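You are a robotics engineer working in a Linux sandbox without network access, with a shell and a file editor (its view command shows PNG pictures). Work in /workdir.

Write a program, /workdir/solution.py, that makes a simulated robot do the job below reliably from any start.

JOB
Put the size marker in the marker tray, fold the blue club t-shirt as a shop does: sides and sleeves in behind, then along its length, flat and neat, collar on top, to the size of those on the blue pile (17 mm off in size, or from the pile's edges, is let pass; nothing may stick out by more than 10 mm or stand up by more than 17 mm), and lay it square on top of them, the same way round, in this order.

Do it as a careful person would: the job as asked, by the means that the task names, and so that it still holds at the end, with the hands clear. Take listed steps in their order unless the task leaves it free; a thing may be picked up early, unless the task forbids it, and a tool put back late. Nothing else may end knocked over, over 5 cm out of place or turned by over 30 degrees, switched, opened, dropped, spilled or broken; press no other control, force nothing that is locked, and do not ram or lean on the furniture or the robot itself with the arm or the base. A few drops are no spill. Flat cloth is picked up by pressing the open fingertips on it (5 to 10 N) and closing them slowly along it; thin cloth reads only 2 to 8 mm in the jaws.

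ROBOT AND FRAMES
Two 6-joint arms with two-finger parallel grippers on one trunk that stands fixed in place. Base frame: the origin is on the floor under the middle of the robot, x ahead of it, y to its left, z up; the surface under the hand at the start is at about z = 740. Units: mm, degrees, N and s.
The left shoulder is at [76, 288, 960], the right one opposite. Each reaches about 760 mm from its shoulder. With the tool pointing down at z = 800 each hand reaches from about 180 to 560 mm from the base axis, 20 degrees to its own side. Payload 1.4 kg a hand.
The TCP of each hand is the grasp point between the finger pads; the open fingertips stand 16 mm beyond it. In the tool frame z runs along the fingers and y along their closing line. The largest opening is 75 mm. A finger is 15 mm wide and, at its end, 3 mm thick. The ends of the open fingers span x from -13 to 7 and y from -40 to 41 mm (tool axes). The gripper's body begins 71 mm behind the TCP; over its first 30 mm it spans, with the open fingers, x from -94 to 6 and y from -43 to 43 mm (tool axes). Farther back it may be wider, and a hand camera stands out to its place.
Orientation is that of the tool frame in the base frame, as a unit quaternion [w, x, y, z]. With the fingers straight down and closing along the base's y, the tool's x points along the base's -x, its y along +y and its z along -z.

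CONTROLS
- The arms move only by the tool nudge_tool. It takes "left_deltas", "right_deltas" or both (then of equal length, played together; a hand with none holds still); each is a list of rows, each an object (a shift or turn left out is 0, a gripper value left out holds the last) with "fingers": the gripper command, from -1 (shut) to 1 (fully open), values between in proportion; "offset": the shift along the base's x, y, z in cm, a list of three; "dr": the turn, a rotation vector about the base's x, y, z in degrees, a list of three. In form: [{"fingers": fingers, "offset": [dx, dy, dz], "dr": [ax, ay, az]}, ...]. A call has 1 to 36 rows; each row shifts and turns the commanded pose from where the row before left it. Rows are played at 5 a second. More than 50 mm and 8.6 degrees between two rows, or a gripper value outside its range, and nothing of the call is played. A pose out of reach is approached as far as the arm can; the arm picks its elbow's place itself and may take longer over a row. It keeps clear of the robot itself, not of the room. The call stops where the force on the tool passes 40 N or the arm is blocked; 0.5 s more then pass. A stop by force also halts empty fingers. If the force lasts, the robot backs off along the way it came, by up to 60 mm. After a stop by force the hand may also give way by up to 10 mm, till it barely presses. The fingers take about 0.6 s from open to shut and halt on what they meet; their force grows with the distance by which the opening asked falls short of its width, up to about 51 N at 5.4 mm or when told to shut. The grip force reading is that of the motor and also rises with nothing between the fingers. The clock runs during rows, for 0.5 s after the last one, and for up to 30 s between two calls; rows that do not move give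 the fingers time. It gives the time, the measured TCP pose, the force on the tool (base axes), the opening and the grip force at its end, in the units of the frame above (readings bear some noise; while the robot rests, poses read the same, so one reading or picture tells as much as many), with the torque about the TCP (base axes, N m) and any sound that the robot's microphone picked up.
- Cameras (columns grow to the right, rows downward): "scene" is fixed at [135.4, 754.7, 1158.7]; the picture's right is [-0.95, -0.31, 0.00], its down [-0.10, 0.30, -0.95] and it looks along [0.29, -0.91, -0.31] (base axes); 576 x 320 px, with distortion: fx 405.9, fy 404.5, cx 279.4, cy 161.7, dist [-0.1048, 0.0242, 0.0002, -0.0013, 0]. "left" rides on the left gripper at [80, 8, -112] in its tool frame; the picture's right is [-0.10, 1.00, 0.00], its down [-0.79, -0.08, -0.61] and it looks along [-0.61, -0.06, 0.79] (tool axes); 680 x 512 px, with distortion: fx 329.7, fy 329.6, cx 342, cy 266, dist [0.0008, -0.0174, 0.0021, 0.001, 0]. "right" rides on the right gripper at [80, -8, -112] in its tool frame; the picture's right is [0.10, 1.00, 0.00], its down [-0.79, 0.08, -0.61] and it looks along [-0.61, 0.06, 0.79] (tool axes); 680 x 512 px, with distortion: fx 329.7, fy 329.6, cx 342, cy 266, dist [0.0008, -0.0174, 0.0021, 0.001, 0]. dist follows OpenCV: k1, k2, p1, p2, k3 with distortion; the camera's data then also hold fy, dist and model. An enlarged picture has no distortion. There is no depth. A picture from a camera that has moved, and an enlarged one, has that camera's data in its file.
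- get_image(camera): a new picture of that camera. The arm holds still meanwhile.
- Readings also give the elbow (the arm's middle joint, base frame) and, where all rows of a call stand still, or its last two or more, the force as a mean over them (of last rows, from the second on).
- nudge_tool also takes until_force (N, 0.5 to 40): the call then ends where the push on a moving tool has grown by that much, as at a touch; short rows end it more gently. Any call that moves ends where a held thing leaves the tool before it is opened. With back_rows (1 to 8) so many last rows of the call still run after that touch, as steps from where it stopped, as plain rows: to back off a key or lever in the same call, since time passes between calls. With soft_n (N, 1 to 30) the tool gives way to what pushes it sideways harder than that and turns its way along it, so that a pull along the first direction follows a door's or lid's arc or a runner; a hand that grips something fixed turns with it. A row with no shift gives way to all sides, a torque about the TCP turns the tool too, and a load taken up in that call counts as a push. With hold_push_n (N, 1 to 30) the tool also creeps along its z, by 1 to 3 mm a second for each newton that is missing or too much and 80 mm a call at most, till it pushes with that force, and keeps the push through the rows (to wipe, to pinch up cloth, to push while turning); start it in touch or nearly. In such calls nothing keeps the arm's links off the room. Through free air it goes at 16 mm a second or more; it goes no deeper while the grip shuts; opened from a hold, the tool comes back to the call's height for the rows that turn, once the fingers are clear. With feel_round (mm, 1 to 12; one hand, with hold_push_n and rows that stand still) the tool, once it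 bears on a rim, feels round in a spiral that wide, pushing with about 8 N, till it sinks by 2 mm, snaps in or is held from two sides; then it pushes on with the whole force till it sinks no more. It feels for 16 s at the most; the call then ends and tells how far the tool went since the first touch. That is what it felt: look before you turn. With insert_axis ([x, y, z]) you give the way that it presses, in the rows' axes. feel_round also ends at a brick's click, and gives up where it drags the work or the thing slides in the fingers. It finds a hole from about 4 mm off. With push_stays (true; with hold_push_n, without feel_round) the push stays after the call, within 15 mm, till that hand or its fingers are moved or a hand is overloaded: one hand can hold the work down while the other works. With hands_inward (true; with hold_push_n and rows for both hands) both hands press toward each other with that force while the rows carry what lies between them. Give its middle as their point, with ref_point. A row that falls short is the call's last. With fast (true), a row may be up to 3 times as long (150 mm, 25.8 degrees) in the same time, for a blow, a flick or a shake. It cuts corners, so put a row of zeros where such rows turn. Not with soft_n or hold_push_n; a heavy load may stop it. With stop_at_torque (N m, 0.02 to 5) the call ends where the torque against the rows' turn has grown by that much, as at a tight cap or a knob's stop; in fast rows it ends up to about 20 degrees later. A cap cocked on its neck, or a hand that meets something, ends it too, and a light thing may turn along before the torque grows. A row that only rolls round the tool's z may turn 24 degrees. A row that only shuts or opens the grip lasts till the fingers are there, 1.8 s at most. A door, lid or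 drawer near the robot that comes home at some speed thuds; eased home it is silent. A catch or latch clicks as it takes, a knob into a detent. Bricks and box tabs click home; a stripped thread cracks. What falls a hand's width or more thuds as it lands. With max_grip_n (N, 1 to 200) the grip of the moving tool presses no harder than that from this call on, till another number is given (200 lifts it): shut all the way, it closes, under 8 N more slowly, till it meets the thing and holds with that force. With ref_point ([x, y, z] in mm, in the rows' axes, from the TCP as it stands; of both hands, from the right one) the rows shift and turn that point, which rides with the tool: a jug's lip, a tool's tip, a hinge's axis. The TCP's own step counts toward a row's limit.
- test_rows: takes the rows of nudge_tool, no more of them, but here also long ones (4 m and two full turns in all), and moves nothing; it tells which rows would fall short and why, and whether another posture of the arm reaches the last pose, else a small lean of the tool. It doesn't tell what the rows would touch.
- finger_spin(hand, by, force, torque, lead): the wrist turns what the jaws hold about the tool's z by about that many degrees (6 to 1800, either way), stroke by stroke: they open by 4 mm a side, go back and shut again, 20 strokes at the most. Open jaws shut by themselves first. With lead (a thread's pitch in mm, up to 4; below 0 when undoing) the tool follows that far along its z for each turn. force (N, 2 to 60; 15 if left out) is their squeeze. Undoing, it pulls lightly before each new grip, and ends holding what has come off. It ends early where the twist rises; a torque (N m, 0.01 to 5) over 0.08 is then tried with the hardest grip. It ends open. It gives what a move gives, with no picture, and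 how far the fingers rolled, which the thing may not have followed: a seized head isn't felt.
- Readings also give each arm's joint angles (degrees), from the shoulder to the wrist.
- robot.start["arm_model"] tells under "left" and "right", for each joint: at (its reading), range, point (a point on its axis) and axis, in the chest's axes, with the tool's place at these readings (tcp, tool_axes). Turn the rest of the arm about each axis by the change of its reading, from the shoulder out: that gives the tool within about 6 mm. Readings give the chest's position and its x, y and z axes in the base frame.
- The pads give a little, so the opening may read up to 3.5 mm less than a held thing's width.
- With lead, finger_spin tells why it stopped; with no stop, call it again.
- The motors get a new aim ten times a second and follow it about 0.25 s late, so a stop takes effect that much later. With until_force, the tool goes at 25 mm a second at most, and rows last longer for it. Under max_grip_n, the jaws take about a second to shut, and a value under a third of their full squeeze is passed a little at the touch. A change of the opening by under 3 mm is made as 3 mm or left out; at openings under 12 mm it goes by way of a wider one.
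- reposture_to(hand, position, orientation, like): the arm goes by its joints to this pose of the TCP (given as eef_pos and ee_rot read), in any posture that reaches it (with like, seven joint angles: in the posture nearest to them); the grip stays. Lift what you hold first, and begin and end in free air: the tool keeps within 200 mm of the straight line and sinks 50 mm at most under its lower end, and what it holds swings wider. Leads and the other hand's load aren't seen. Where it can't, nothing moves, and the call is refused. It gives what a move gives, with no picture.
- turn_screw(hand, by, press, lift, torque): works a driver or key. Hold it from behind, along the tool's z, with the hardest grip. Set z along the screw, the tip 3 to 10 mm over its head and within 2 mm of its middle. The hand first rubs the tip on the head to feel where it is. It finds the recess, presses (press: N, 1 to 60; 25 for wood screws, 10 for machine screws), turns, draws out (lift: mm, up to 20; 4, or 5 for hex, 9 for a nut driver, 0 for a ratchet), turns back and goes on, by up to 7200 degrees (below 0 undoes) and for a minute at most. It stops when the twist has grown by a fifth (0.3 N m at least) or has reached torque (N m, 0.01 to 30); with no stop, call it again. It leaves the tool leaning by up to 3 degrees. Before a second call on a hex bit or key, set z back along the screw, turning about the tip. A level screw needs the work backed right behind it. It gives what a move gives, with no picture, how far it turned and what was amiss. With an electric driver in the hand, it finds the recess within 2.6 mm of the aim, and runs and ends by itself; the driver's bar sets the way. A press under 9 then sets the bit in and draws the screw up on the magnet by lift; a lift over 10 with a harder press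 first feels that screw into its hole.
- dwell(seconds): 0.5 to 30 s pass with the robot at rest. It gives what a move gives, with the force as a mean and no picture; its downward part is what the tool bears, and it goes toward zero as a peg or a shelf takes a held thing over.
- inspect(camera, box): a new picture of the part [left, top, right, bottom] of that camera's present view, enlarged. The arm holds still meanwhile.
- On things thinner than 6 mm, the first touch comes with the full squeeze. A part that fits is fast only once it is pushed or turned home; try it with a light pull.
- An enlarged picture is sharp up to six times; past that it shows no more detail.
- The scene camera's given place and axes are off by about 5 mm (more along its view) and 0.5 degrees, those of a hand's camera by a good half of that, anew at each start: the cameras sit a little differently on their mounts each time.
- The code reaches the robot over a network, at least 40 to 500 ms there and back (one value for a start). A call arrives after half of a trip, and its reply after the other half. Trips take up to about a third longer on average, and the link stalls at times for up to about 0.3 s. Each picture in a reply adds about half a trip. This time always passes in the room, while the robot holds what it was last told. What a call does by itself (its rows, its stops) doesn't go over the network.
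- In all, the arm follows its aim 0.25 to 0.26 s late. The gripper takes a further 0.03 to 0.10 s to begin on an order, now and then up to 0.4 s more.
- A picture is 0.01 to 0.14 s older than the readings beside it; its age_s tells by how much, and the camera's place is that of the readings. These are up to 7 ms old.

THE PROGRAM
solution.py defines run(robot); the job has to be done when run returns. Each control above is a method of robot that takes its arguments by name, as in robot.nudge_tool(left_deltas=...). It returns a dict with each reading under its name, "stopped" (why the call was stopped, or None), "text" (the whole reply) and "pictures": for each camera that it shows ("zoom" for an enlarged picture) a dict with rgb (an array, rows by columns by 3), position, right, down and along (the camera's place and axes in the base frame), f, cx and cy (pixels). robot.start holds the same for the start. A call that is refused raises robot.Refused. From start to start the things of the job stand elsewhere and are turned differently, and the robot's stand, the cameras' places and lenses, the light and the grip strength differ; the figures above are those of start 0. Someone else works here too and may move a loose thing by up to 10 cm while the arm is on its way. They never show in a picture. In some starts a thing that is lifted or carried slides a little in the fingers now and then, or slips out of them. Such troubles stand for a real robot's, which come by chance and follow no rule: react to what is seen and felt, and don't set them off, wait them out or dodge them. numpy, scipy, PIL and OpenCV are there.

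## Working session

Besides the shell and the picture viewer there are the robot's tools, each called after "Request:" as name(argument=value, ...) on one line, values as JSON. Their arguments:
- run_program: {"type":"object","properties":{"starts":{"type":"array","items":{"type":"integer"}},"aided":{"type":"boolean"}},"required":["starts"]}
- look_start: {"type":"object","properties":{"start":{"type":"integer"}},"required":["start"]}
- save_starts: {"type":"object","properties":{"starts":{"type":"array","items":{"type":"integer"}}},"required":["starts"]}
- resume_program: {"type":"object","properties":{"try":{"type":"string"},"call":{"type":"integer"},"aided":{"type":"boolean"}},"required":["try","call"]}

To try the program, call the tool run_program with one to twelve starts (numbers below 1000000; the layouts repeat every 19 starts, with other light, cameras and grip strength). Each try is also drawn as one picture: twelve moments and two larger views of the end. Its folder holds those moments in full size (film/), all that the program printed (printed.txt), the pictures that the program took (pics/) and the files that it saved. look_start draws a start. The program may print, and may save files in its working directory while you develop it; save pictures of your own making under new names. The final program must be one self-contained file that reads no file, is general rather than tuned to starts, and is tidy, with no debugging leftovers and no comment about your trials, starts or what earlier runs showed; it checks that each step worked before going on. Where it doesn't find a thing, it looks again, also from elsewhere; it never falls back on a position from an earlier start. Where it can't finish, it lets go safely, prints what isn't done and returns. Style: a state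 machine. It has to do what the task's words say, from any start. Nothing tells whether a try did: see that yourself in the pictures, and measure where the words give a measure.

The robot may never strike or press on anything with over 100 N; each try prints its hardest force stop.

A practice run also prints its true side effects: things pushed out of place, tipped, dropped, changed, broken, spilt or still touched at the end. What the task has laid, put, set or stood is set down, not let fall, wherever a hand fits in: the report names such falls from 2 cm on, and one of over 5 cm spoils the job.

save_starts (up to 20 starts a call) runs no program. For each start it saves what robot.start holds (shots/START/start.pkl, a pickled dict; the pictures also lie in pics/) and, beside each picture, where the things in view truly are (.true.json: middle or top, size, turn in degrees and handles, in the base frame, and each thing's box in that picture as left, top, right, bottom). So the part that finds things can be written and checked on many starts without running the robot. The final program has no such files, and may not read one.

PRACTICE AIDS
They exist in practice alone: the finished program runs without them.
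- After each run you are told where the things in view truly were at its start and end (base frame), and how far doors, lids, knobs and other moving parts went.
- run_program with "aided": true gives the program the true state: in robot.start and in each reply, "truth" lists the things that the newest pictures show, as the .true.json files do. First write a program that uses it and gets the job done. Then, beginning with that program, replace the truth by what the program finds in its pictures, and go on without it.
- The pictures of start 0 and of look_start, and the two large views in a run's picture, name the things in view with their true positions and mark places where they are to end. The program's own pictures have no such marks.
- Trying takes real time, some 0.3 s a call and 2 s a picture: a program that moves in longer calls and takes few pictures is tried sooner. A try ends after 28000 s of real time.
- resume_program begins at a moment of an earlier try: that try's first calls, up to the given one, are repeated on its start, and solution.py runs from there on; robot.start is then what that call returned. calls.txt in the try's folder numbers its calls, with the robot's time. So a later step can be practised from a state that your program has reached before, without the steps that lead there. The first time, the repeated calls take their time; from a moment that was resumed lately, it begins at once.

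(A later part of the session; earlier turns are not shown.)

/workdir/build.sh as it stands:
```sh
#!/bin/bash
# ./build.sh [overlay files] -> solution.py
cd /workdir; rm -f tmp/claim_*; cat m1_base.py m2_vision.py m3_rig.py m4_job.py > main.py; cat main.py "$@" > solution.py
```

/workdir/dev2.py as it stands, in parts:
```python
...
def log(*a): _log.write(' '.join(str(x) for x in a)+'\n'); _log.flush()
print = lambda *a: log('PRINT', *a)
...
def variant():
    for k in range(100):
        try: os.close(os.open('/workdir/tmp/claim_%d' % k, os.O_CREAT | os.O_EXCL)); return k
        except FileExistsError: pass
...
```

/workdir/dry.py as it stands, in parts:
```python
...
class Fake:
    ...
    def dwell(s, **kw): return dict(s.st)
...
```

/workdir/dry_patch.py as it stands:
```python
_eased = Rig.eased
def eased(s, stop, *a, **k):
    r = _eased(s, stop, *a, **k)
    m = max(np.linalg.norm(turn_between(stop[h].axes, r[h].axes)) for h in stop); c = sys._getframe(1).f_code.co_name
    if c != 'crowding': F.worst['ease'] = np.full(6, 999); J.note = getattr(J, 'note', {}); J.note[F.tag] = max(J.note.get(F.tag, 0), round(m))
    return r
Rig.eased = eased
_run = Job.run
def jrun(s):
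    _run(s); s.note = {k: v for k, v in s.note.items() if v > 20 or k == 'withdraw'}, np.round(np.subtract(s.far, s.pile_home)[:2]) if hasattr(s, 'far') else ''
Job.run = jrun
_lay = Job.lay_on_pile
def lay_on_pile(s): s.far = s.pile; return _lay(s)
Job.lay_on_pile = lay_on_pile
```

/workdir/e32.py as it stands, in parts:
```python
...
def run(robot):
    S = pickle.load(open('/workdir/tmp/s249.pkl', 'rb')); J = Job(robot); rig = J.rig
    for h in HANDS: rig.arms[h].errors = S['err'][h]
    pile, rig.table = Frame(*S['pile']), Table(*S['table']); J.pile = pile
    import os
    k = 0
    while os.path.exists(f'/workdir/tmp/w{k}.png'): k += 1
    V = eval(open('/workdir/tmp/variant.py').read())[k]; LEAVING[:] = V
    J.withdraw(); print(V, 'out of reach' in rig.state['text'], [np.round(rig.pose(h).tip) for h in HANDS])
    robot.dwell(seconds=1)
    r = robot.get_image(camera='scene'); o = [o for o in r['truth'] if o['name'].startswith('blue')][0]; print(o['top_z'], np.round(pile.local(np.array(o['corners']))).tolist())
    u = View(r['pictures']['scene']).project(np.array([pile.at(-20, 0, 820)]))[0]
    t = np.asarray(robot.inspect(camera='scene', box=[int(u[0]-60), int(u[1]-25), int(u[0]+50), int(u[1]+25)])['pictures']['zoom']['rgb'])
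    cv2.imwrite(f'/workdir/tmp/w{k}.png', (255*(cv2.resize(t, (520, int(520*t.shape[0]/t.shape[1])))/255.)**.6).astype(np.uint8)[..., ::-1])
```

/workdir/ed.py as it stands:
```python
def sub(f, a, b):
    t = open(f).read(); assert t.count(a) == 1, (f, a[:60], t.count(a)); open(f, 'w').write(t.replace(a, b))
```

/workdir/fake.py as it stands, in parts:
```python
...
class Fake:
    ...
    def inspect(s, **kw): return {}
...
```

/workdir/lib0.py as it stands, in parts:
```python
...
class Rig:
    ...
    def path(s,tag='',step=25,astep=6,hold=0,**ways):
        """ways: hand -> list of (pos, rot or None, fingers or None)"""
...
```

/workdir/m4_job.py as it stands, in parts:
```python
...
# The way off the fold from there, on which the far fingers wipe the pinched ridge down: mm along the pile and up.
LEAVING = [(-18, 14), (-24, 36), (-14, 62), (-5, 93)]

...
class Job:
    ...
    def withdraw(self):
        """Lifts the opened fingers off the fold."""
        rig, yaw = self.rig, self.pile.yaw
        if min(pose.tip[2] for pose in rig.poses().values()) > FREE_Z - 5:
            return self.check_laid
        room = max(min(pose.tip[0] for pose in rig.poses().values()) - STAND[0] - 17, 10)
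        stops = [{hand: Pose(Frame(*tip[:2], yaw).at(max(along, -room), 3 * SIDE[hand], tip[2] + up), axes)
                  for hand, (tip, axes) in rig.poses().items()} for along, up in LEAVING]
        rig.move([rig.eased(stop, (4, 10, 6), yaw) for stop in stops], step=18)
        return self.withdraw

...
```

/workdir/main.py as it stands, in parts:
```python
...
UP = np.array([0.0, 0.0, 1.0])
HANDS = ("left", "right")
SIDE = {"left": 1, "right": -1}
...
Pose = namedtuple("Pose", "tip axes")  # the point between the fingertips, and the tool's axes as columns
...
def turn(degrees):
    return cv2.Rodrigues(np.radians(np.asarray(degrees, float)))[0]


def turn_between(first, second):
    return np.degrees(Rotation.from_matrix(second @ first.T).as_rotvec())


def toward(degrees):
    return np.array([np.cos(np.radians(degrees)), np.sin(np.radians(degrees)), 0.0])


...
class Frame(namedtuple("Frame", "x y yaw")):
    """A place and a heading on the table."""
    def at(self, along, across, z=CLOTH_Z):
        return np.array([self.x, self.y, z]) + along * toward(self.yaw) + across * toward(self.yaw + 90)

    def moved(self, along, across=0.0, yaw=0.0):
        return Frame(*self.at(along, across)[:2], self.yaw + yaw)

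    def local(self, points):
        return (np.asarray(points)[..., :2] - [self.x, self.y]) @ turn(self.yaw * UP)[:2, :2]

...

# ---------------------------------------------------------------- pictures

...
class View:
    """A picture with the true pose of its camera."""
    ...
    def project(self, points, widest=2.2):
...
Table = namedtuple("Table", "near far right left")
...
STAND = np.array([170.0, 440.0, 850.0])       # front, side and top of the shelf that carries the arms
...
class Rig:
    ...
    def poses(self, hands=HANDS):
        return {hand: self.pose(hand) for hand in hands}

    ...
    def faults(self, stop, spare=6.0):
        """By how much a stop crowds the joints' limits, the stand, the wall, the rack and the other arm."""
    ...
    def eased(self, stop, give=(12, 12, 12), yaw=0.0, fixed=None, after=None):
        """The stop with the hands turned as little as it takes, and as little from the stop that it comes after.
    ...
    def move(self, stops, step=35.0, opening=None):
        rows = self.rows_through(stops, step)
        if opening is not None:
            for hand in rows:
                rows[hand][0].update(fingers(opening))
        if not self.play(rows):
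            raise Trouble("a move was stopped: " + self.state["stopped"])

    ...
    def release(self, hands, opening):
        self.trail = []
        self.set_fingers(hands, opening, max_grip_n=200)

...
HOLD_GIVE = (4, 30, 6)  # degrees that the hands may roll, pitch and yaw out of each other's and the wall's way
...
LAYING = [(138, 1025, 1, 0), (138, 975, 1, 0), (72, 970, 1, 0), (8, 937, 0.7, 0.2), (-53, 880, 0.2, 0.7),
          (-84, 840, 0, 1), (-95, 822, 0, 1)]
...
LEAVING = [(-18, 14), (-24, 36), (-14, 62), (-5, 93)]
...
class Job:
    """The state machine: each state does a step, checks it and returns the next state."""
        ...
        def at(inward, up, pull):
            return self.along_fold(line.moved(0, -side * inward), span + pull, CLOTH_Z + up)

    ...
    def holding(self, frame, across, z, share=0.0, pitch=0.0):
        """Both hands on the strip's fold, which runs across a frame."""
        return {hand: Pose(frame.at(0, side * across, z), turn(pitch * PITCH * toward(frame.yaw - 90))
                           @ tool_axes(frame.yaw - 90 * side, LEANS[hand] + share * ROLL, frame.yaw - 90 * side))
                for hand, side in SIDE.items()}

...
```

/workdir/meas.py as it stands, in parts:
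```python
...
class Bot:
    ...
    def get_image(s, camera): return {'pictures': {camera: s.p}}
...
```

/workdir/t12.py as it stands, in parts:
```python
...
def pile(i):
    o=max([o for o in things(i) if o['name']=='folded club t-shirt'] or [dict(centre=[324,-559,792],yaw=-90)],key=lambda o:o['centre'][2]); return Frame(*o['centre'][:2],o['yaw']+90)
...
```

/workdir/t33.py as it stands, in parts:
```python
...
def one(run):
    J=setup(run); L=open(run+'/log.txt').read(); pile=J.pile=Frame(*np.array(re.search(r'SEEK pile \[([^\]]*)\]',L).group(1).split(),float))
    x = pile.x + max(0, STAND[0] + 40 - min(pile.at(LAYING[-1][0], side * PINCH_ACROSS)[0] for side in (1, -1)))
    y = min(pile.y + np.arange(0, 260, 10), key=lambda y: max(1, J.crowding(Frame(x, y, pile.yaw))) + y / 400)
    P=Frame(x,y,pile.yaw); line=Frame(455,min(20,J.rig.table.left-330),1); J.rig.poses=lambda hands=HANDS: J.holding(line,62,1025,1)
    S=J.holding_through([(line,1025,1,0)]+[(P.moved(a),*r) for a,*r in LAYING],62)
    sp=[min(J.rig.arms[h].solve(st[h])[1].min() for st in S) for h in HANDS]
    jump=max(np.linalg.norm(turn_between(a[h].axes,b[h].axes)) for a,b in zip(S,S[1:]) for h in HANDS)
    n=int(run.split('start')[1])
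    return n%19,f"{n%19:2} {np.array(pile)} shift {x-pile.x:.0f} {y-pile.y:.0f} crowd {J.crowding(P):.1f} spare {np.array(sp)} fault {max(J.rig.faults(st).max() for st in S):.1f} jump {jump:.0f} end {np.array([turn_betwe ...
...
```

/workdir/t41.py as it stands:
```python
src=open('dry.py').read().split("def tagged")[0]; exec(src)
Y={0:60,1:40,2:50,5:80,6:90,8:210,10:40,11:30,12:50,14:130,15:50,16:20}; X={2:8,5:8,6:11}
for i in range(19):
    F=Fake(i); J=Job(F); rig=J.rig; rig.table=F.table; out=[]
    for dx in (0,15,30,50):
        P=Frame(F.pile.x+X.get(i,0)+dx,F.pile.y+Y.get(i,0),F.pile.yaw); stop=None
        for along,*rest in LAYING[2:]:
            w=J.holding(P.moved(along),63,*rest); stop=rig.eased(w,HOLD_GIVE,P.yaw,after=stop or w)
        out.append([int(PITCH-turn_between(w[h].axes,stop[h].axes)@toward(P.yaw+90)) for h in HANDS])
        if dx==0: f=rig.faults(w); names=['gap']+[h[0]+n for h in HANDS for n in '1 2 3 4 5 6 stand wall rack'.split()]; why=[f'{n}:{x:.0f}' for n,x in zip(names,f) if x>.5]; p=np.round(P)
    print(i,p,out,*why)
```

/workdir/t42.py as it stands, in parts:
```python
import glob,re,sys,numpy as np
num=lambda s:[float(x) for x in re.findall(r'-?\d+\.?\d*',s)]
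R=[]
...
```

View /workdir/tmp/a.png

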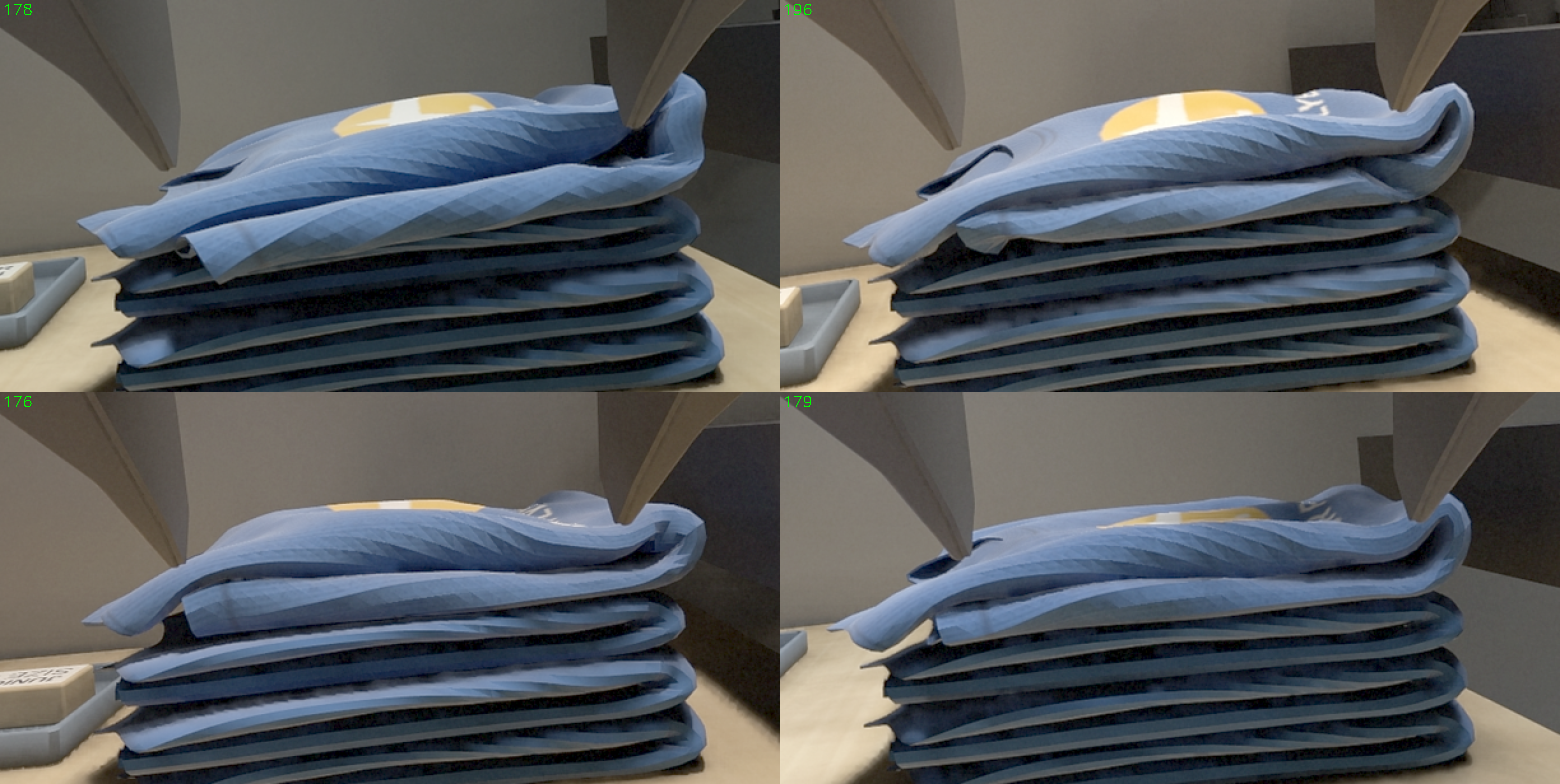

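```bash
cd /workdir && cat > e33.py <<'E'

import re, os
def run(robot):
    run_dir, variants = eval(open('/workdir/tmp/variant.py').read())
    L = open(f'/workdir/runs/{run_dir}/log.txt').read().split('\n'); num = lambda s: np.array([float(x) for x in re.findall(r'-?\d+\.?\d*', s)])
    s = num([l for l in L if l.startswith('SURVEY')][-1]); J = Job(robot); rig = J.rig
    rig.arms['left'].errors, rig.arms['right'].errors, rig.table = s[-36:-18], s[-18:], Table(*s[3:7])
    J.pile = pile = Frame(*num([l for l in L if l.startswith('SEEK pile')and L.index(l) < [i for i, x in enumerate(L) if 'TIPS hang' in x][0]][-1])[:3])
    k = 0
    while os.path.exists(f'/workdir/tmp/w{k}.png'): k += 1
    V = variants[k]; cv2.imwrite(f'/workdir/tmp/w{k}.png', np.zeros((236, 520, 3), np.uint8)); yaw = pile.yaw
    def go(steps, step):
        P = rig.poses()
        stops = [{h: Pose(Frame(*t[:2], yaw).at(a, SIDE[h]*(r[1] if len(r) > 1 else 0), t[2]+u), turn((r[0] if r else 0)*toward(yaw-90)) @ ax) for h, (t, ax) in P.items()} for a, u, *r in steps]
        rig.move([rig.eased(x, (4, 10, 6), yaw) for x in stops], step=step)
        Q = rig.poses(); print('  ', [(np.round(np.r_[pile.local(Q[h].tip), Q[h].tip[2]]).tolist(), round(turn_between(P[h].axes, Q[h].axes) @ toward(yaw-90))) for h in HANDS])
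    print(V)
    for item in V:
        if isinstance(item, list): go(item, 16)
        else: rig.release(HANDS, item)
    robot.dwell(seconds=1)
    r = robot.get_image(camera='scene'); o = [o for o in r['truth'] if o['name'].startswith('blue')][0]; print(o['top_z'], np.round(pile.local(np.array(o['corners']))).tolist(), 'neck', np.round(pile.local(np.array(o['neck']))))
    u = View(r['pictures']['scene']).project(np.array([pile.at(-20, 0, 820)]))[0]
    t = np.asarray(robot.inspect(camera='scene', box=[int(u[0]-60), int(u[1]-25), int(u[0]+50), int(u[1]+25)])['pictures']['zoom']['rgb'])
    im = np.ascontiguousarray((255*(cv2.resize(t, (520, 236))/255.)**.6).astype(np.uint8)[..., ::-1]); cv2.putText(im, f"{k}: {o['top_z']}", (2, 14), 0, .5, (0, 255, 0), 1)
    cv2.imwrite(f'/workdir/tmp/w{k}.png', im)
E
cat > tmp/variant.py <<'E'
('059_start178', [
 [26, [(-15,30,0,3),(-12,60,0,3),(-5,93,0,3)]],
 [26, [(-20,6,0,3),(-34,10,0,3),(-36,34,0,3),(-20,62,0,3),(-5,93,0,3)]],
 [[(0,0,22)], 26, [(-18,14,0,3),(-24,36,0,3),(-14,62,-10,3),(-5,93,-20,3)]],
 [[(-8,-2,0)], 26, [(-18,14,0,3),(-24,36,0,3),(-14,62,0,3),(-5,93,0,3)]],
 [50, [(0,30,0,3),(0,60,0,3),(0,93,0,3)]],
])
E
rm -f tmp/w?.png; ./build.sh e33.py; grep -E '^ *(138|139|140|141) ' runs/059_start178/calls.txt | cut -c1-150; python3 t41.py | cut -c1-120
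```

```text
138 307.2 s nudge_tool
139 309.2 s nudge_tool
140 315.2 s nudge_tool
141 317.8 s nudge_tool
0 [ 330. -218.    2.] [[12, 19], [18, 21], [21, 21], [21, 21]] lstand:4 r2:6
1 [ 347. -230.   14.] [[1, 11], [15, 11], [21, 11], [21, 12]] lstand:8
2 [ 307. -210.   -2.] [[6, 7], [12, 17], [18, 21], [21, 21]] lstand:4 r2:11 rstand:4 rwall:14
3 [ 337. -256.   -2.] [[18, 19], [21, 21], [21, 21], [21, 21]] lstand:2 r2:8
4 [ 373. -299.    3.] [[21, 20], [21, 24], [21, 21], [21, 21]]
5 [ 308. -217.    3.] [[2, 13], [9, 17], [14, 21], [21, 21]] lstand:9 r2:17 r3:2 rstand:3 rwall:5
6 [ 312. -199.   -7.] [[13, 8], [19, 18], [21, 21], [21, 21]] lstand:4 rstand:4 rwall:11
7 [ 340. -211.   -5.] [[21, 21], [21, 21], [21, 21], [21, 21]]
8 [ 324. -349.    0.] [[11, -5], [17, -2], [21, 1], [21, 6]] lstand:4 r6:20
9 [ 342. -259.    5.] [[14, 21], [21, 21], [21, 22], [21, 21]] lstand:3 r2:2
10 [ 348. -257.   -6.] [[21, 21], [21, 21], [21, 21], [21, 21]] r2:2
11 [ 345. -272.   10.] [[12, 13], [17, 15], [21, 18], [21, 19]] lstand:4 r6:4
12 [ 346. -241.  -15.] [[21, 21], [21, 21], [21, 21], [21, 21]]
13 [ 296. -257.    0.] [[-5, -4], [7, 13], [12, 17], [21, 21]] lstand:9 r2:29 r3:3 rstand:7
14 [ 393. -263.   -6.] [[21, 21], [21, 21], [21, 21], [21, 21]]
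15 [ 327. -265.    2.] [[11, 18], [17, 21], [21, 21], [21, 21]] lstand:4 r2:11 r3:1
16 [ 319. -214.    0.] [[9, 16], [15, 20], [21, 21], [21, 21]] lstand:4 r2:9 rwall:5
17 [ 334. -285.    8.] [[7, 8], [14, 10], [21, 14], [21, 16]] lstand:6 r6:7
18 [ 346. -286.   12.] [[6, 0], [16, 1], [21, 3], [21, 5]] lstand:6 r6:14 rwall:1
```

Request:
resume_program(try="059_start178", call=139, aided=true)

```text
start 178: the program ran to its end; ended at 321 s after 5 calls; force stops 0; side effects: none; picture: runs/060_start178/film.png
truly, at the start (base frame, mm): size marker middle [295.0, -206.0, 812.0], turned -95.0 degrees; tray top [555.0, -325.0, 744.0], turned -90.0 degrees; blue club t-shirt middle [477.0, 132.0, 742.0], its own corners (two of the hem, then the upper outer ends) [[234.0, 281.0, 742.0], [259.0, -51.0, 742.0], [610.0, -111.0, 743.0], [573.0, 393.0, 743.0]], the middle of its top edge [679.0, 148.0, 742.0], 100% lying open; folded club t-shirt middle [340.0, -211.0, 792.0], turned -95.0 degrees; folded club t-shirt middle [346.0, -209.0, 771.0], turned -94.0 degrees; folded club t-shirt middle [340.0, -217.0, 750.0], turned -96.0 degrees; marker tray middle [555.0, -325.0, 748.0], turned -90.0 degrees
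truly, at the end (base frame, mm): size marker middle [559.0, -327.0, 754.0], turned -179.0 degrees; tray top [555.0, -325.0, 744.0], turned -90.0 degrees; blue club t-shirt middle [324.0, -208.0, 816.0], its own corners (two of the hem, then the upper outer ends) [[419.0, -127.0, 805.0], [403.0, -251.0, 807.0], [375.0, -151.0, 820.0], [388.0, -208.0, 808.0]], the middle of its top edge [442.0, -240.0, 804.0], 29% lying open; folded club t-shirt middle [342.0, -211.0, 792.0], turned -95.0 degrees; folded club t-shirt middle [347.0, -209.0, 771.0], turned -94.0 degrees; folded club t-shirt middle [341.0, -217.0, 750.0], turned -96.0 degrees; marker tray middle [555.0, -325.0, 748.0], turned -90.0 degrees
[26, [(-15, 30, 0, 3), (-12, 60, 0, 3), (-5, 93, 0, 3)]]
   [([-93.0, 65.0, 919.0], 1), ([-91.0, -66.0, 917.0], -4)]
846.0 [[81.0, 91.0], [-113.0, 87.0], [-119.0, -92.0], [85.0, -98.0]] neck [ 92. -19.]
```

Request:
resume_program(try="059_start178", call=139, aided=true)

```text
start 178: the program ran to its end; ended at 321 s after 5 calls; force stops 0; side effects: none; picture: runs/061_start178/film.png
truly, at the start (base frame, mm): size marker middle [295.0, -206.0, 812.0], turned -95.0 degrees; tray top [555.0, -325.0, 744.0], turned -90.0 degrees; blue club t-shirt middle [477.0, 132.0, 742.0], its own corners (two of the hem, then the upper outer ends) [[234.0, 281.0, 742.0], [259.0, -51.0, 742.0], [610.0, -111.0, 743.0], [573.0, 393.0, 743.0]], the middle of its top edge [679.0, 148.0, 742.0], 100% lying open; folded club t-shirt middle [340.0, -211.0, 792.0], turned -95.0 degrees; folded club t-shirt middle [346.0, -209.0, 771.0], turned -94.0 degrees; folded club t-shirt middle [340.0, -217.0, 750.0], turned -96.0 degrees; marker tray middle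 [555.0, -325.0, 748.0], turned -90.0 degrees
truly, at the end (base frame, mm): size marker middle [559.0, -327.0, 754.0], turned -179.0 degrees; tray top [555.0, -325.0, 744.0], turned -90.0 degrees; blue club t-shirt middle [324.0, -208.0, 816.0], its own corners (two of the hem, then the upper outer ends) [[419.0, -127.0, 805.0], [403.0, -250.0, 807.0], [374.0, -150.0, 820.0], [388.0, -208.0, 808.0]], the middle of its top edge [442.0, -238.0, 804.0], 29% lying open; folded club t-shirt middle [342.0, -211.0, 792.0], turned -95.0 degrees; folded club t-shirt middle [347.0, -209.0, 771.0], turned -94.0 degrees; folded club t-shirt middle [341.0, -217.0, 750.0], turned -96.0 degrees; marker tray middle [555.0, -325.0, 748.0], turned -90.0 degrees
[26, [(-20, 6, 0, 3), (-34, 10, 0, 3), (-36, 34, 0, 3), (-20, 62, 0, 3), (-5, 93, 0, 3)]]
   [([-93.0, 67.0, 921.0], 1), ([-93.0, -67.0, 918.0], -4)]
841.0 [[80.0, 92.0], [-121.0, 84.0], [-120.0, -92.0], [86.0, -96.0]] neck [ 92. -17.]
```

Request:
resume_program(try="059_start178", call=139, aided=true)

```text
start 178: the program ran to its end; ended at 322 s after 6 calls; force stops 0; side effects: none; picture: runs/062_start178/film.png
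truly, at the start (base frame, mm): size marker middle [295.0, -206.0, 812.0], turned -95.0 degrees; tray top [555.0, -325.0, 744.0], turned -90.0 degrees; blue club t-shirt middle [477.0, 132.0, 742.0], its own corners (two of the hem, then the upper outer ends) [[234.0, 281.0, 742.0], [259.0, -51.0, 742.0], [610.0, -111.0, 743.0], [573.0, 393.0, 743.0]], the middle of its top edge [679.0, 148.0, 742.0], 100% lying open; folded club t-shirt middle [340.0, -211.0, 792.0], turned -95.0 degrees; folded club t-shirt middle [346.0, -209.0, 771.0], turned -94.0 degrees; folded club t-shirt middle [340.0, -217.0, 750.0], turned -96.0 degrees; marker tray middle [555.0, -325.0, 748.0], turned -90.0 degrees
truly, at the end (base frame, mm): size marker middle [559.0, -327.0, 754.0], turned -179.0 degrees; tray top [555.0, -325.0, 744.0], turned -90.0 degrees; blue club t-shirt middle [324.0, -208.0, 816.0], its own corners (two of the hem, then the upper outer ends) [[419.0, -127.0, 805.0], [403.0, -250.0, 807.0], [375.0, -151.0, 820.0], [388.0, -208.0, 808.0]], the middle of its top edge [442.0, -239.0, 804.0], 29% lying open; folded club t-shirt middle [342.0, -211.0, 792.0], turned -95.0 degrees; folded club t-shirt middle [347.0, -209.0, 771.0], turned -94.0 degrees; folded club t-shirt middle [341.0, -217.0, 750.0], turned -96.0 degrees; marker tray middle [555.0, -325.0, 748.0], turned -90.0 degrees
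[[(0, 0, 22)], 26, [(-18, 14, 0, 3), (-24, 36, 0, 3), (-14, 62, -10, 3), (-5, 93, -20, 3)]]
   [([-95.0, 64.0, 826.0], 9), ([-92.0, -63.0, 822.0], 6)]
   [([-92.0, 67.0, 923.0], -18), ([-92.0, -68.0, 917.0], -19)]
846.0 [[81.0, 91.0], [-113.0, 87.0], [-119.0, -92.0], [85.0, -98.0]] neck [ 92. -18.]
```

Request:
resume_program(try="059_start178", call=139, aided=true)

```text
start 178: the program ran to its end; ended at 322 s after 6 calls; force stops 0; side effects: none; picture: runs/063_start178/film.png
truly, at the start (base frame, mm): size marker middle [295.0, -206.0, 812.0], turned -95.0 degrees; tray top [555.0, -325.0, 744.0], turned -90.0 degrees; blue club t-shirt middle [477.0, 132.0, 742.0], its own corners (two of the hem, then the upper outer ends) [[234.0, 281.0, 742.0], [259.0, -51.0, 742.0], [610.0, -111.0, 743.0], [573.0, 393.0, 743.0]], the middle of its top edge [679.0, 148.0, 742.0], 100% lying open; folded club t-shirt middle [340.0, -211.0, 792.0], turned -95.0 degrees; folded club t-shirt middle [346.0, -209.0, 771.0], turned -94.0 degrees; folded club t-shirt middle [340.0, -217.0, 750.0], turned -96.0 degrees; marker tray middle [555.0, -325.0, 748.0], turned -90.0 degrees
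truly, at the end (base frame, mm): size marker middle [559.0, -327.0, 754.0], turned -179.0 degrees; tray top [555.0, -325.0, 744.0], turned -90.0 degrees; blue club t-shirt middle [322.0, -208.0, 816.0], its own corners (two of the hem, then the upper outer ends) [[416.0, -125.0, 805.0], [401.0, -250.0, 807.0], [372.0, -150.0, 820.0], [386.0, -207.0, 808.0]], the middle of its top edge [439.0, -238.0, 804.0], 29% lying open; folded club t-shirt middle [342.0, -211.0, 792.0], turned -95.0 degrees; folded club t-shirt middle [347.0, -209.0, 771.0], turned -94.0 degrees; folded club t-shirt middle [341.0, -217.0, 750.0], turned -96.0 degrees; marker tray middle [555.0, -325.0, 748.0], turned -90.0 degrees
[[(-8, -2, 0)], 26, [(-18, 14, 0, 3), (-24, 36, 0, 3), (-14, 62, 0, 3), (-5, 93, 0, 3)]]
   [([-100.0, 64.0, 825.0], 1), ([-96.0, -63.0, 822.0], 1)]
   [([-101.0, 66.0, 919.0], 1), ([-99.0, -67.0, 915.0], -6)]
844.0 [[78.0, 92.0], [-122.0, 83.0], [-121.0, -92.0], [83.0, -97.0]] neck [ 89. -18.]
```

Request:
resume_program(try="059_start178", call=139, aided=true)

```text
start 178: the program ran to its end; ended at 316 s after 5 calls; force stops 0; side effects: none; picture: runs/064_start178/film.png
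truly, at the start (base frame, mm): size marker middle [295.0, -206.0, 812.0], turned -95.0 degrees; tray top [555.0, -325.0, 744.0], turned -90.0 degrees; blue club t-shirt middle [477.0, 132.0, 742.0], its own corners (two of the hem, then the upper outer ends) [[234.0, 281.0, 742.0], [259.0, -51.0, 742.0], [610.0, -111.0, 743.0], [573.0, 393.0, 743.0]], the middle of its top edge [679.0, 148.0, 742.0], 100% lying open; folded club t-shirt middle [340.0, -211.0, 792.0], turned -95.0 degrees; folded club t-shirt middle [346.0, -209.0, 771.0], turned -94.0 degrees; folded club t-shirt middle [340.0, -217.0, 750.0], turned -96.0 degrees; marker tray middle [555.0, -325.0, 748.0], turned -90.0 degrees
truly, at the end (base frame, mm): size marker middle [559.0, -327.0, 754.0], turned -179.0 degrees; tray top [555.0, -325.0, 744.0], turned -90.0 degrees; blue club t-shirt middle [324.0, -208.0, 816.0], its own corners (two of the hem, then the upper outer ends) [[419.0, -127.0, 805.0], [402.0, -251.0, 807.0], [375.0, -151.0, 820.0], [388.0, -208.0, 808.0]], the middle of its top edge [442.0, -240.0, 804.0], 29% lying open; folded club t-shirt middle [342.0, -211.0, 792.0], turned -95.0 degrees; folded club t-shirt middle [347.0, -209.0, 771.0], turned -94.0 degrees; folded club t-shirt middle [341.0, -217.0, 750.0], turned -96.0 degrees; marker tray middle [555.0, -325.0, 748.0], turned -90.0 degrees
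[50, [(0, 30, 0, 3), (0, 60, 0, 3), (0, 93, 0, 3)]]
   [([-89.0, 65.0, 918.0], 1), ([-86.0, -67.0, 915.0], -2)]
847.0 [[81.0, 91.0], [-113.0, 87.0], [-120.0, -92.0], [85.0, -98.0]] neck [ 92. -19.]
```

```bash
cd /workdir && cat > wsheet.py <<'E'
import cv2,glob,numpy as np,sys
T=[cv2.imread(f) for f in sorted(glob.glob('tmp/w?.png'))][int(sys.argv[1]) if len(sys.argv)>1 else 0:]; n=min(3,len(T)); T+=[T[0]*0]*(-len(T)%n)
cv2.imwrite('tmp/a.png',np.vstack([np.hstack(T[i:i+n]) for i in range(0,len(T),n)]))
E
python3 wsheet.py
```

```text
(no output)
```

View /workdir/tmp/a.png

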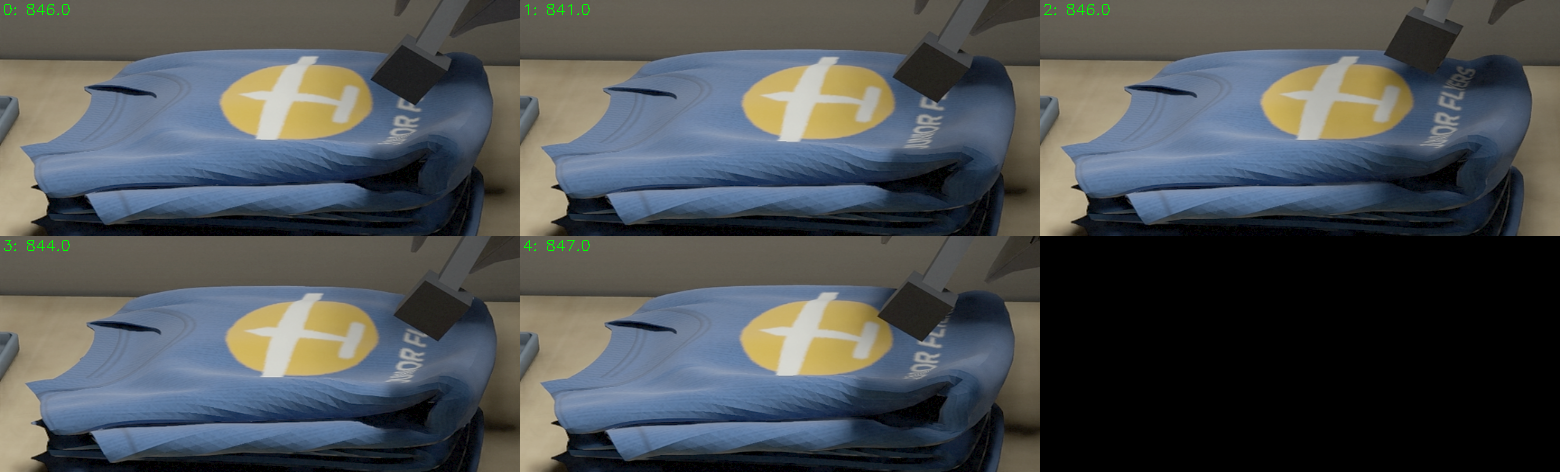

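```bash
cd /workdir; cat > tmp/variant.py <<'E'
('059_start178', [
 [26, [(-20,0,0,3),(-36,2,0,3),(-40,30,0,3),(-20,62,0,3),(-5,93,0,3)]],
 [19, [(-16,4,0,3),(-26,8,0,3),(-28,34,0,3),(-20,62,0,3),(-5,93,0,3)]],
 [[(-6,-8,0)], 26, [(-16,2,0,3),(-28,8,0,3),(-30,34,0,3),(-14,66,0,3),(0,100,0,3)]],
 [26, [(-20,6,0,8),(-34,10,0,14),(-36,34,0,14),(-20,62,0,8),(-5,93,0,3)]],
])
E
rm -f tmp/w?.png
```

```text
(no output)
```

Request:
resume_program(try="059_start178", call=139, aided=true)

```text
start 178: the program ran to its end; ended at 322 s after 5 calls; force stops 0; side effects: none; picture: runs/065_start178/film.png
truly, at the start (base frame, mm): size marker middle [295.0, -206.0, 812.0], turned -95.0 degrees; tray top [555.0, -325.0, 744.0], turned -90.0 degrees; blue club t-shirt middle [477.0, 132.0, 742.0], its own corners (two of the hem, then the upper outer ends) [[234.0, 281.0, 742.0], [259.0, -51.0, 742.0], [610.0, -111.0, 743.0], [573.0, 393.0, 743.0]], the middle of its top edge [679.0, 148.0, 742.0], 100% lying open; folded club t-shirt middle [340.0, -211.0, 792.0], turned -95.0 degrees; folded club t-shirt middle [346.0, -209.0, 771.0], turned -94.0 degrees; folded club t-shirt middle [340.0, -217.0, 750.0], turned -96.0 degrees; marker tray middle [555.0, -325.0, 748.0], turned -90.0 degrees
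truly, at the end (base frame, mm): size marker middle [559.0, -327.0, 754.0], turned -179.0 degrees; tray top [555.0, -325.0, 744.0], turned -90.0 degrees; blue club t-shirt middle [322.0, -207.0, 815.0], its own corners (two of the hem, then the upper outer ends) [[418.0, -126.0, 804.0], [402.0, -250.0, 807.0], [371.0, -149.0, 820.0], [388.0, -208.0, 808.0]], the middle of its top edge [440.0, -235.0, 804.0], 29% lying open; folded club t-shirt middle [342.0, -211.0, 792.0], turned -95.0 degrees; folded club t-shirt middle [347.0, -209.0, 771.0], turned -94.0 degrees; folded club t-shirt middle [341.0, -217.0, 750.0], turned -96.0 degrees; marker tray middle [555.0, -325.0, 748.0], turned -90.0 degrees
[26, [(-20, 0, 0, 3), (-36, 2, 0, 3), (-40, 30, 0, 3), (-20, 62, 0, 3), (-5, 93, 0, 3)]]
   [([-94.0, 67.0, 919.0], 1), ([-92.0, -68.0, 918.0], -4)]
837.0 [[76.0, 94.0], [-124.0, 83.0], [-123.0, -92.0], [86.0, -94.0]] neck [ 90. -14.]
```

Request:
resume_program(try="059_start178", call=139, aided=true)

```text
start 178: the program ran to its end; ended at 316 s after 5 calls; force stops 0; side effects: none; picture: runs/066_start178/film.png
truly, at the start (base frame, mm): size marker middle [295.0, -206.0, 812.0], turned -95.0 degrees; tray top [555.0, -325.0, 744.0], turned -90.0 degrees; blue club t-shirt middle [477.0, 132.0, 742.0], its own corners (two of the hem, then the upper outer ends) [[234.0, 281.0, 742.0], [259.0, -51.0, 742.0], [610.0, -111.0, 743.0], [573.0, 393.0, 743.0]], the middle of its top edge [679.0, 148.0, 742.0], 100% lying open; folded club t-shirt middle [340.0, -211.0, 792.0], turned -95.0 degrees; folded club t-shirt middle [346.0, -209.0, 771.0], turned -94.0 degrees; folded club t-shirt middle [340.0, -217.0, 750.0], turned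 -96.0 degrees; marker tray middle [555.0, -325.0, 748.0], turned -90.0 degrees
truly, at the end (base frame, mm): size marker middle [559.0, -327.0, 754.0], turned -179.0 degrees; tray top [555.0, -325.0, 744.0], turned -90.0 degrees; blue club t-shirt middle [318.0, -207.0, 816.0], its own corners (two of the hem, then the upper outer ends) [[415.0, -125.0, 804.0], [400.0, -249.0, 807.0], [366.0, -148.0, 820.0], [384.0, -207.0, 808.0]], the middle of its top edge [436.0, -234.0, 804.0], 29% lying open; folded club t-shirt middle [342.0, -211.0, 792.0], turned -95.0 degrees; folded club t-shirt middle [347.0, -209.0, 771.0], turned -94.0 degrees; folded club t-shirt middle [341.0, -217.0, 750.0], turned -96.0 degrees; marker tray middle [555.0, -325.0, 748.0], turned -90.0 degrees
[19, [(-16, 4, 0, 3), (-26, 8, 0, 3), (-28, 34, 0, 3), (-20, 62, 0, 3), (-5, 93, 0, 3)]]
   [([-92.0, 66.0, 920.0], 1), ([-93.0, -67.0, 917.0], -4)]
846.0 [[71.0, 95.0], [-128.0, 83.0], [-127.0, -94.0], [82.0, -91.0]] neck [ 86. -14.]
```

Request:
resume_program(try="059_start178", call=139, aided=true)

```text
start 178: the program ran to its end; ended at 318 s after 6 calls; force stops 0; side effects: none; picture: runs/067_start178/film.png
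truly, at the start (base frame, mm): size marker middle [295.0, -206.0, 812.0], turned -95.0 degrees; tray top [555.0, -325.0, 744.0], turned -90.0 degrees; blue club t-shirt middle [477.0, 132.0, 742.0], its own corners (two of the hem, then the upper outer ends) [[234.0, 281.0, 742.0], [259.0, -51.0, 742.0], [610.0, -111.0, 743.0], [573.0, 393.0, 743.0]], the middle of its top edge [679.0, 148.0, 742.0], 100% lying open; folded club t-shirt middle [340.0, -211.0, 792.0], turned -95.0 degrees; folded club t-shirt middle [346.0, -209.0, 771.0], turned -94.0 degrees; folded club t-shirt middle [340.0, -217.0, 750.0], turned -96.0 degrees; marker tray middle [555.0, -325.0, 748.0], turned -90.0 degrees
truly, at the end (base frame, mm): size marker middle [559.0, -327.0, 754.0], turned -179.0 degrees; tray top [555.0, -325.0, 744.0], turned -90.0 degrees; blue club t-shirt middle [322.0, -208.0, 815.0], its own corners (two of the hem, then the upper outer ends) [[418.0, -126.0, 805.0], [402.0, -250.0, 807.0], [372.0, -151.0, 820.0], [388.0, -208.0, 808.0]], the middle of its top edge [439.0, -239.0, 804.0], 29% lying open; folded club t-shirt middle [342.0, -211.0, 792.0], turned -95.0 degrees; folded club t-shirt middle [347.0, -209.0, 771.0], turned -94.0 degrees; folded club t-shirt middle [341.0, -217.0, 750.0], turned -96.0 degrees; marker tray middle [555.0, -325.0, 748.0], turned -90.0 degrees
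[[(-6, -8, 0)], 26, [(-16, 2, 0, 3), (-28, 8, 0, 3), (-30, 34, 0, 3), (-14, 66, 0, 3), (0, 100, 0, 3)]]
   [([-98.0, 64.0, 821.0], 1), ([-94.0, -65.0, 817.0], 1)]
   [([-95.0, 67.0, 919.0], 1), ([-95.0, -66.0, 915.0], -4)]
839.0 [[77.0, 91.0], [-122.0, 83.0], [-122.0, -92.0], [83.0, -98.0]] neck [ 89. -19.]
```

Request:
resume_program(try="059_start178", call=139, aided=true)

```text
start 178: the program ran to its end; ended at 321 s after 5 calls; force stops 0; side effects: none; picture: runs/068_start178/film.png
truly, at the start (base frame, mm): size marker middle [295.0, -206.0, 812.0], turned -95.0 degrees; tray top [555.0, -325.0, 744.0], turned -90.0 degrees; blue club t-shirt middle [477.0, 132.0, 742.0], its own corners (two of the hem, then the upper outer ends) [[234.0, 281.0, 742.0], [259.0, -51.0, 742.0], [610.0, -111.0, 743.0], [573.0, 393.0, 743.0]], the middle of its top edge [679.0, 148.0, 742.0], 100% lying open; folded club t-shirt middle [340.0, -211.0, 792.0], turned -95.0 degrees; folded club t-shirt middle [346.0, -209.0, 771.0], turned -94.0 degrees; folded club t-shirt middle [340.0, -217.0, 750.0], turned -96.0 degrees; marker tray middle [555.0, -325.0, 748.0], turned -90.0 degrees
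truly, at the end (base frame, mm): size marker middle [559.0, -327.0, 754.0], turned -179.0 degrees; tray top [555.0, -325.0, 744.0], turned -90.0 degrees; blue club t-shirt middle [324.0, -208.0, 816.0], its own corners (two of the hem, then the upper outer ends) [[419.0, -127.0, 805.0], [403.0, -250.0, 807.0], [375.0, -151.0, 820.0], [388.0, -208.0, 808.0]], the middle of its top edge [442.0, -239.0, 804.0], 29% lying open; folded club t-shirt middle [342.0, -211.0, 792.0], turned -95.0 degrees; folded club t-shirt middle [347.0, -209.0, 771.0], turned -94.0 degrees; folded club t-shirt middle [341.0, -217.0, 750.0], turned -96.0 degrees; marker tray middle [555.0, -325.0, 748.0], turned -90.0 degrees
[26, [(-20, 6, 0, 8), (-34, 10, 0, 14), (-36, 34, 0, 14), (-20, 62, 0, 8), (-5, 93, 0, 3)]]
   [([-93.0, 67.0, 921.0], 1), ([-94.0, -66.0, 917.0], -4)]
842.0 [[81.0, 91.0], [-121.0, 84.0], [-121.0, -92.0], [85.0, -98.0]] neck [ 92. -18.]
```

```bash
cd /workdir; python3 - <<'E'
from ed import sub
sub('m4_job.py', 'LEAVING = [(-18, 14), (-24, 36), (-14, 62), (-5, 93)]', 'LEAVING = [(-20, 0), (-36, 2), (-40, 30), (-20, 62), (-5, 93)]')
sub('m4_job.py', '- STAND[0] - 17, 10)', '- STAND[0] - 18, 10)')
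sub('m4_job.py', 'for stop in stops], step=18)\n        return self.withdraw', 'for stop in stops], step=16)\n        return self.withdraw')
E
./build.sh && python3 dry.py 2>&1 | grep -v Done | cut -c1-200
```

```text
== 0 calls 91 rows 964 cpu 9 room 2 ({'withdraw': 23}, array([ 0., 60.]))
== 1 calls 92 rows 968 cpu 10 room 2 ({'lay_on_pile': 27, 'withdraw': 13}, array([ 0., 40.]))
== 2 calls 91 rows 952 cpu 8 room 2 ({'withdraw': 40}, array([ 8., 50.]))
== 3 calls 80 rows 875 cpu 5 room 1 ({'withdraw': 18}, array([0., 0.]))
== 4 calls 79 rows 883 cpu 6 room 1 ({'lay_on_pile': 24, 'withdraw': 5}, array([0., 0.]))
== 5 calls 96 rows 984 cpu 8 room 2 ({'lay_on_pile': 26, 'withdraw': 33}, array([ 8., 80.]))
== 6 calls 96 rows 979 cpu 8 room 2 ({'withdraw': 40}, array([11., 90.]))
== 7 calls 79 rows 876 cpu 4 room 1 ({'withdraw': 20}, array([0., 0.]))
== 8 calls 101 rows 1054 cpu 13 room 2 ({'lay_on_pile': 28, 'withdraw': 29}, array([  0., 210.])) return_pile[ 19.  -1. 235.  74. 127.  77.]
== 9 calls 80 rows 883 cpu 6 room 1 ({'lay_on_pile': 21, 'withdraw': 16}, array([0., 0.]))
== 10 calls 90 rows 966 cpu 6 room 2 ({'withdraw': 13}, array([ 0., 40.]))
== 11 calls 91 rows 963 cpu 10 room 2 ({'lay_on_pile': 22, 'withdraw': 15}, array([ 0., 30.]))
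== 12 calls 90 rows 969 cpu 7 room 2 ({'withdraw': 18}, array([ 0., 50.]))
== 13 calls 80 rows 873 cpu 5 room 1 ({'lay_on_pile': 31, 'withdraw': 34}, array([0., 0.])) check_laid[ 15.  -3.  53.  68.  62. 105.]
== 14 calls 95 rows 1018 cpu 9 room 2 ({'lay_on_pile': 23, 'withdraw': 2}, array([  0., 130.]))
== 15 calls 90 rows 972 cpu 9 room 2 ({'withdraw': 29}, array([ 0., 50.]))
== 16 calls 91 rows 956 cpu 8 room 2 ({'withdraw': 40}, array([ 0., 20.]))
== 17 calls 78 rows 874 cpu 5 room 1 ({'lay_on_pile': 22, 'withdraw': 26}, array([0., 0.]))
== 18 calls 78 rows 874 cpu 6 room 1 ({'lay_on_pile': 23, 'withdraw': 14}, array([0., 0.]))
```

```bash
cd /workdir && cat > t43.py <<'E'
src=open('dry.py').read().split("def tagged")[0]; exec(src)
Y={0:60,1:40,2:50,5:80,6:90,8:210,10:40,11:30,12:50,14:130,15:50,16:20}; X={2:8,5:8,6:11}
names=['gap']+[h[0]+n for h in HANDS for n in '1 2 3 4 5 6 stand wall rack'.split()]
for i in map(int,sys.argv[1].split(',')):
    F=Fake(i); J=Job(F); rig=J.rig; rig.table=F.table
    P=Frame(F.pile.x+X.get(i,0),F.pile.y+Y.get(i,0),F.pile.yaw); stop=None; B=turn(P.yaw*UP)
    for along,*rest in LAYING[2:]:
        w=J.holding(P.moved(along),63,*rest); stop=rig.eased(w,HOLD_GIVE,P.yaw,after=stop or w)
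    why=lambda s:' '.join(f'{n}:{x:.1f}' for n,x in zip(names,rig.faults(s)) if x>.5)
    print(i,'tips',[round(stop[h].tip[0]) for h in HANDS],'turn from wanted',*[turn_between(w[h].axes,stop[h].axes)@B for h in HANDS],why(stop))
    room=max(min(p.tip[0] for p in stop.values())-STAND[0]-18,10)
    for along,up in LEAVING:
        s={h:Pose(Frame(*t[:2],P.yaw).at(max(along,-room),3*SIDE[h],t[2]+up),a) for h,(t,a) in stop.items()}; e=rig.eased(s,(4,10,6),P.yaw)
        print('   ',round(max(along,-room)),up,'|',why(s),'|',*[turn_between(s[h].axes,e[h].axes)@B for h in HANDS],why(e))
E
python3 t43.py 2,16,13,0,8
```

```text
2 tips [214, 210] turn from wanted [-5. 18. -1.] [ 5. 18.  1.] 
    -20 0 | lstand:5.4 rstand:5.7 | [ 0. 18. -6.] [-0. 36.  1.] lstand:1.1 rstand:1.8
    -22 2 | lstand:6.0 rstand:5.6 | [ 0. 22. -7.] [-0. 40.  1.] lstand:1.5 rstand:2.2
    -22 30 | lstand:2.1 r2:2.8 rstand:3.2 | [ 1. 17. -6.] [-0. 29.  1.] lstand:1.2 rstand:1.9
    -20 62 | r2:3.6 | [0. 0. 0.] [-0.  3. -0.] 
    -5 93 |  | [0. 0. 0.] [0. 0. 0.] 
16 tips [224, 224] turn from wanted [-4. 15. -1.] [4. 9. 1.] 
    -20 0 | lstand:4.6 r2:8.2 rstand:4.0 | [ 0. 11. -3.] [ 0. 16. -1.] 
    -36 2 | lstand:9.9 r2:15.3 rstand:7.2 rwall:2.4 | [  1.  31. -10.] [-0. 40.  1.] lstand:2.7 rstand:2.6
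    -36 30 | lstand:3.7 r2:16.7 rstand:3.6 rwall:3.0 | [ 3. 28. -9.] [-0. 33.  1.] lstand:2.2 rstand:2.0
    -20 62 | r2:11.6 | [0. 0. 0.] [-0.  9. -0.] 
    -5 93 | r2:6.8 | [0. 0. 0.] [-0.  6. -0.] 
13 tips [201, 201] turn from wanted [-5. 31. -5.] [ 5. 30.  1.] 
    -13 0 | lstand:4.4 rstand:3.9 | [  1.  28. -11.] [-0. 34.  1.] lstand:2.1 rstand:1.9
    -13 2 | lstand:4.4 rstand:3.7 | [  1.  28. -11.] [-0. 34.  1.] lstand:2.1 rstand:1.9
    -13 30 | lstand:2.9 rstand:2.5 | [ 2. 20. -9.] [-0. 22.  1.] lstand:1.9 rstand:1.6
    -13 62 |  | [0. 0. 0.] [0. 0. 0.] 
    -5 93 |  | [0. 0. 0.] [0. 0. 0.] 
0 tips [233, 237] turn from wanted [-4. 13. -1.] [4. 6. 1.] 
    -20 0 | lstand:3.8 r2:8.7 rstand:0.9 | [ 1.  4. -4.] [-1.  5.  1.] 
    -36 2 | lstand:9.1 r2:16.4 rstand:5.2 | [ 1. 20. -8.] [ 3. 20. -3.] lstand:0.5
    -40 30 | lstand:4.1 r2:19.4 rstand:1.1 | [ 2. 20. -6.] [-0. 12.  0.] lstand:1.3
    -20 62 | r2:12.3 | [0. 0. 0.] [-0.  9. -0.] 
    -5 93 | r2:7.4 | [0. 0. 0.] [-0.  6. -0.] 
8 tips [229, 229] turn from wanted [-4. 13. -1.] [ 3. 31. -4.] 
    -20 0 | lstand:3.2 r6:3.4 | [ 0.  6. -3.] [-1.  2. -2.] 
    -36 2 | lstand:8.5 r6:5.8 rstand:2.0 | [ 0. 25. -8.] [-0. 19.  0.] lstand:1.5 rstand:0.9
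    -40 30 | lstand:3.8 r6:6.4 rstand:2.2 | [ 2. 27. -9.] [-0. 20.  0.] lstand:2.0 rstand:1.4
    -20 62 | r6:3.2 | [0. 0. 0.] [-1.  2. -1.] 
    -5 93 | r6:1.1 | [0. 0. 0.] [-0.  1. -1.] 
```

```bash
cd /workdir && ./build.sh dev2.py
```

```text
(no output)
```

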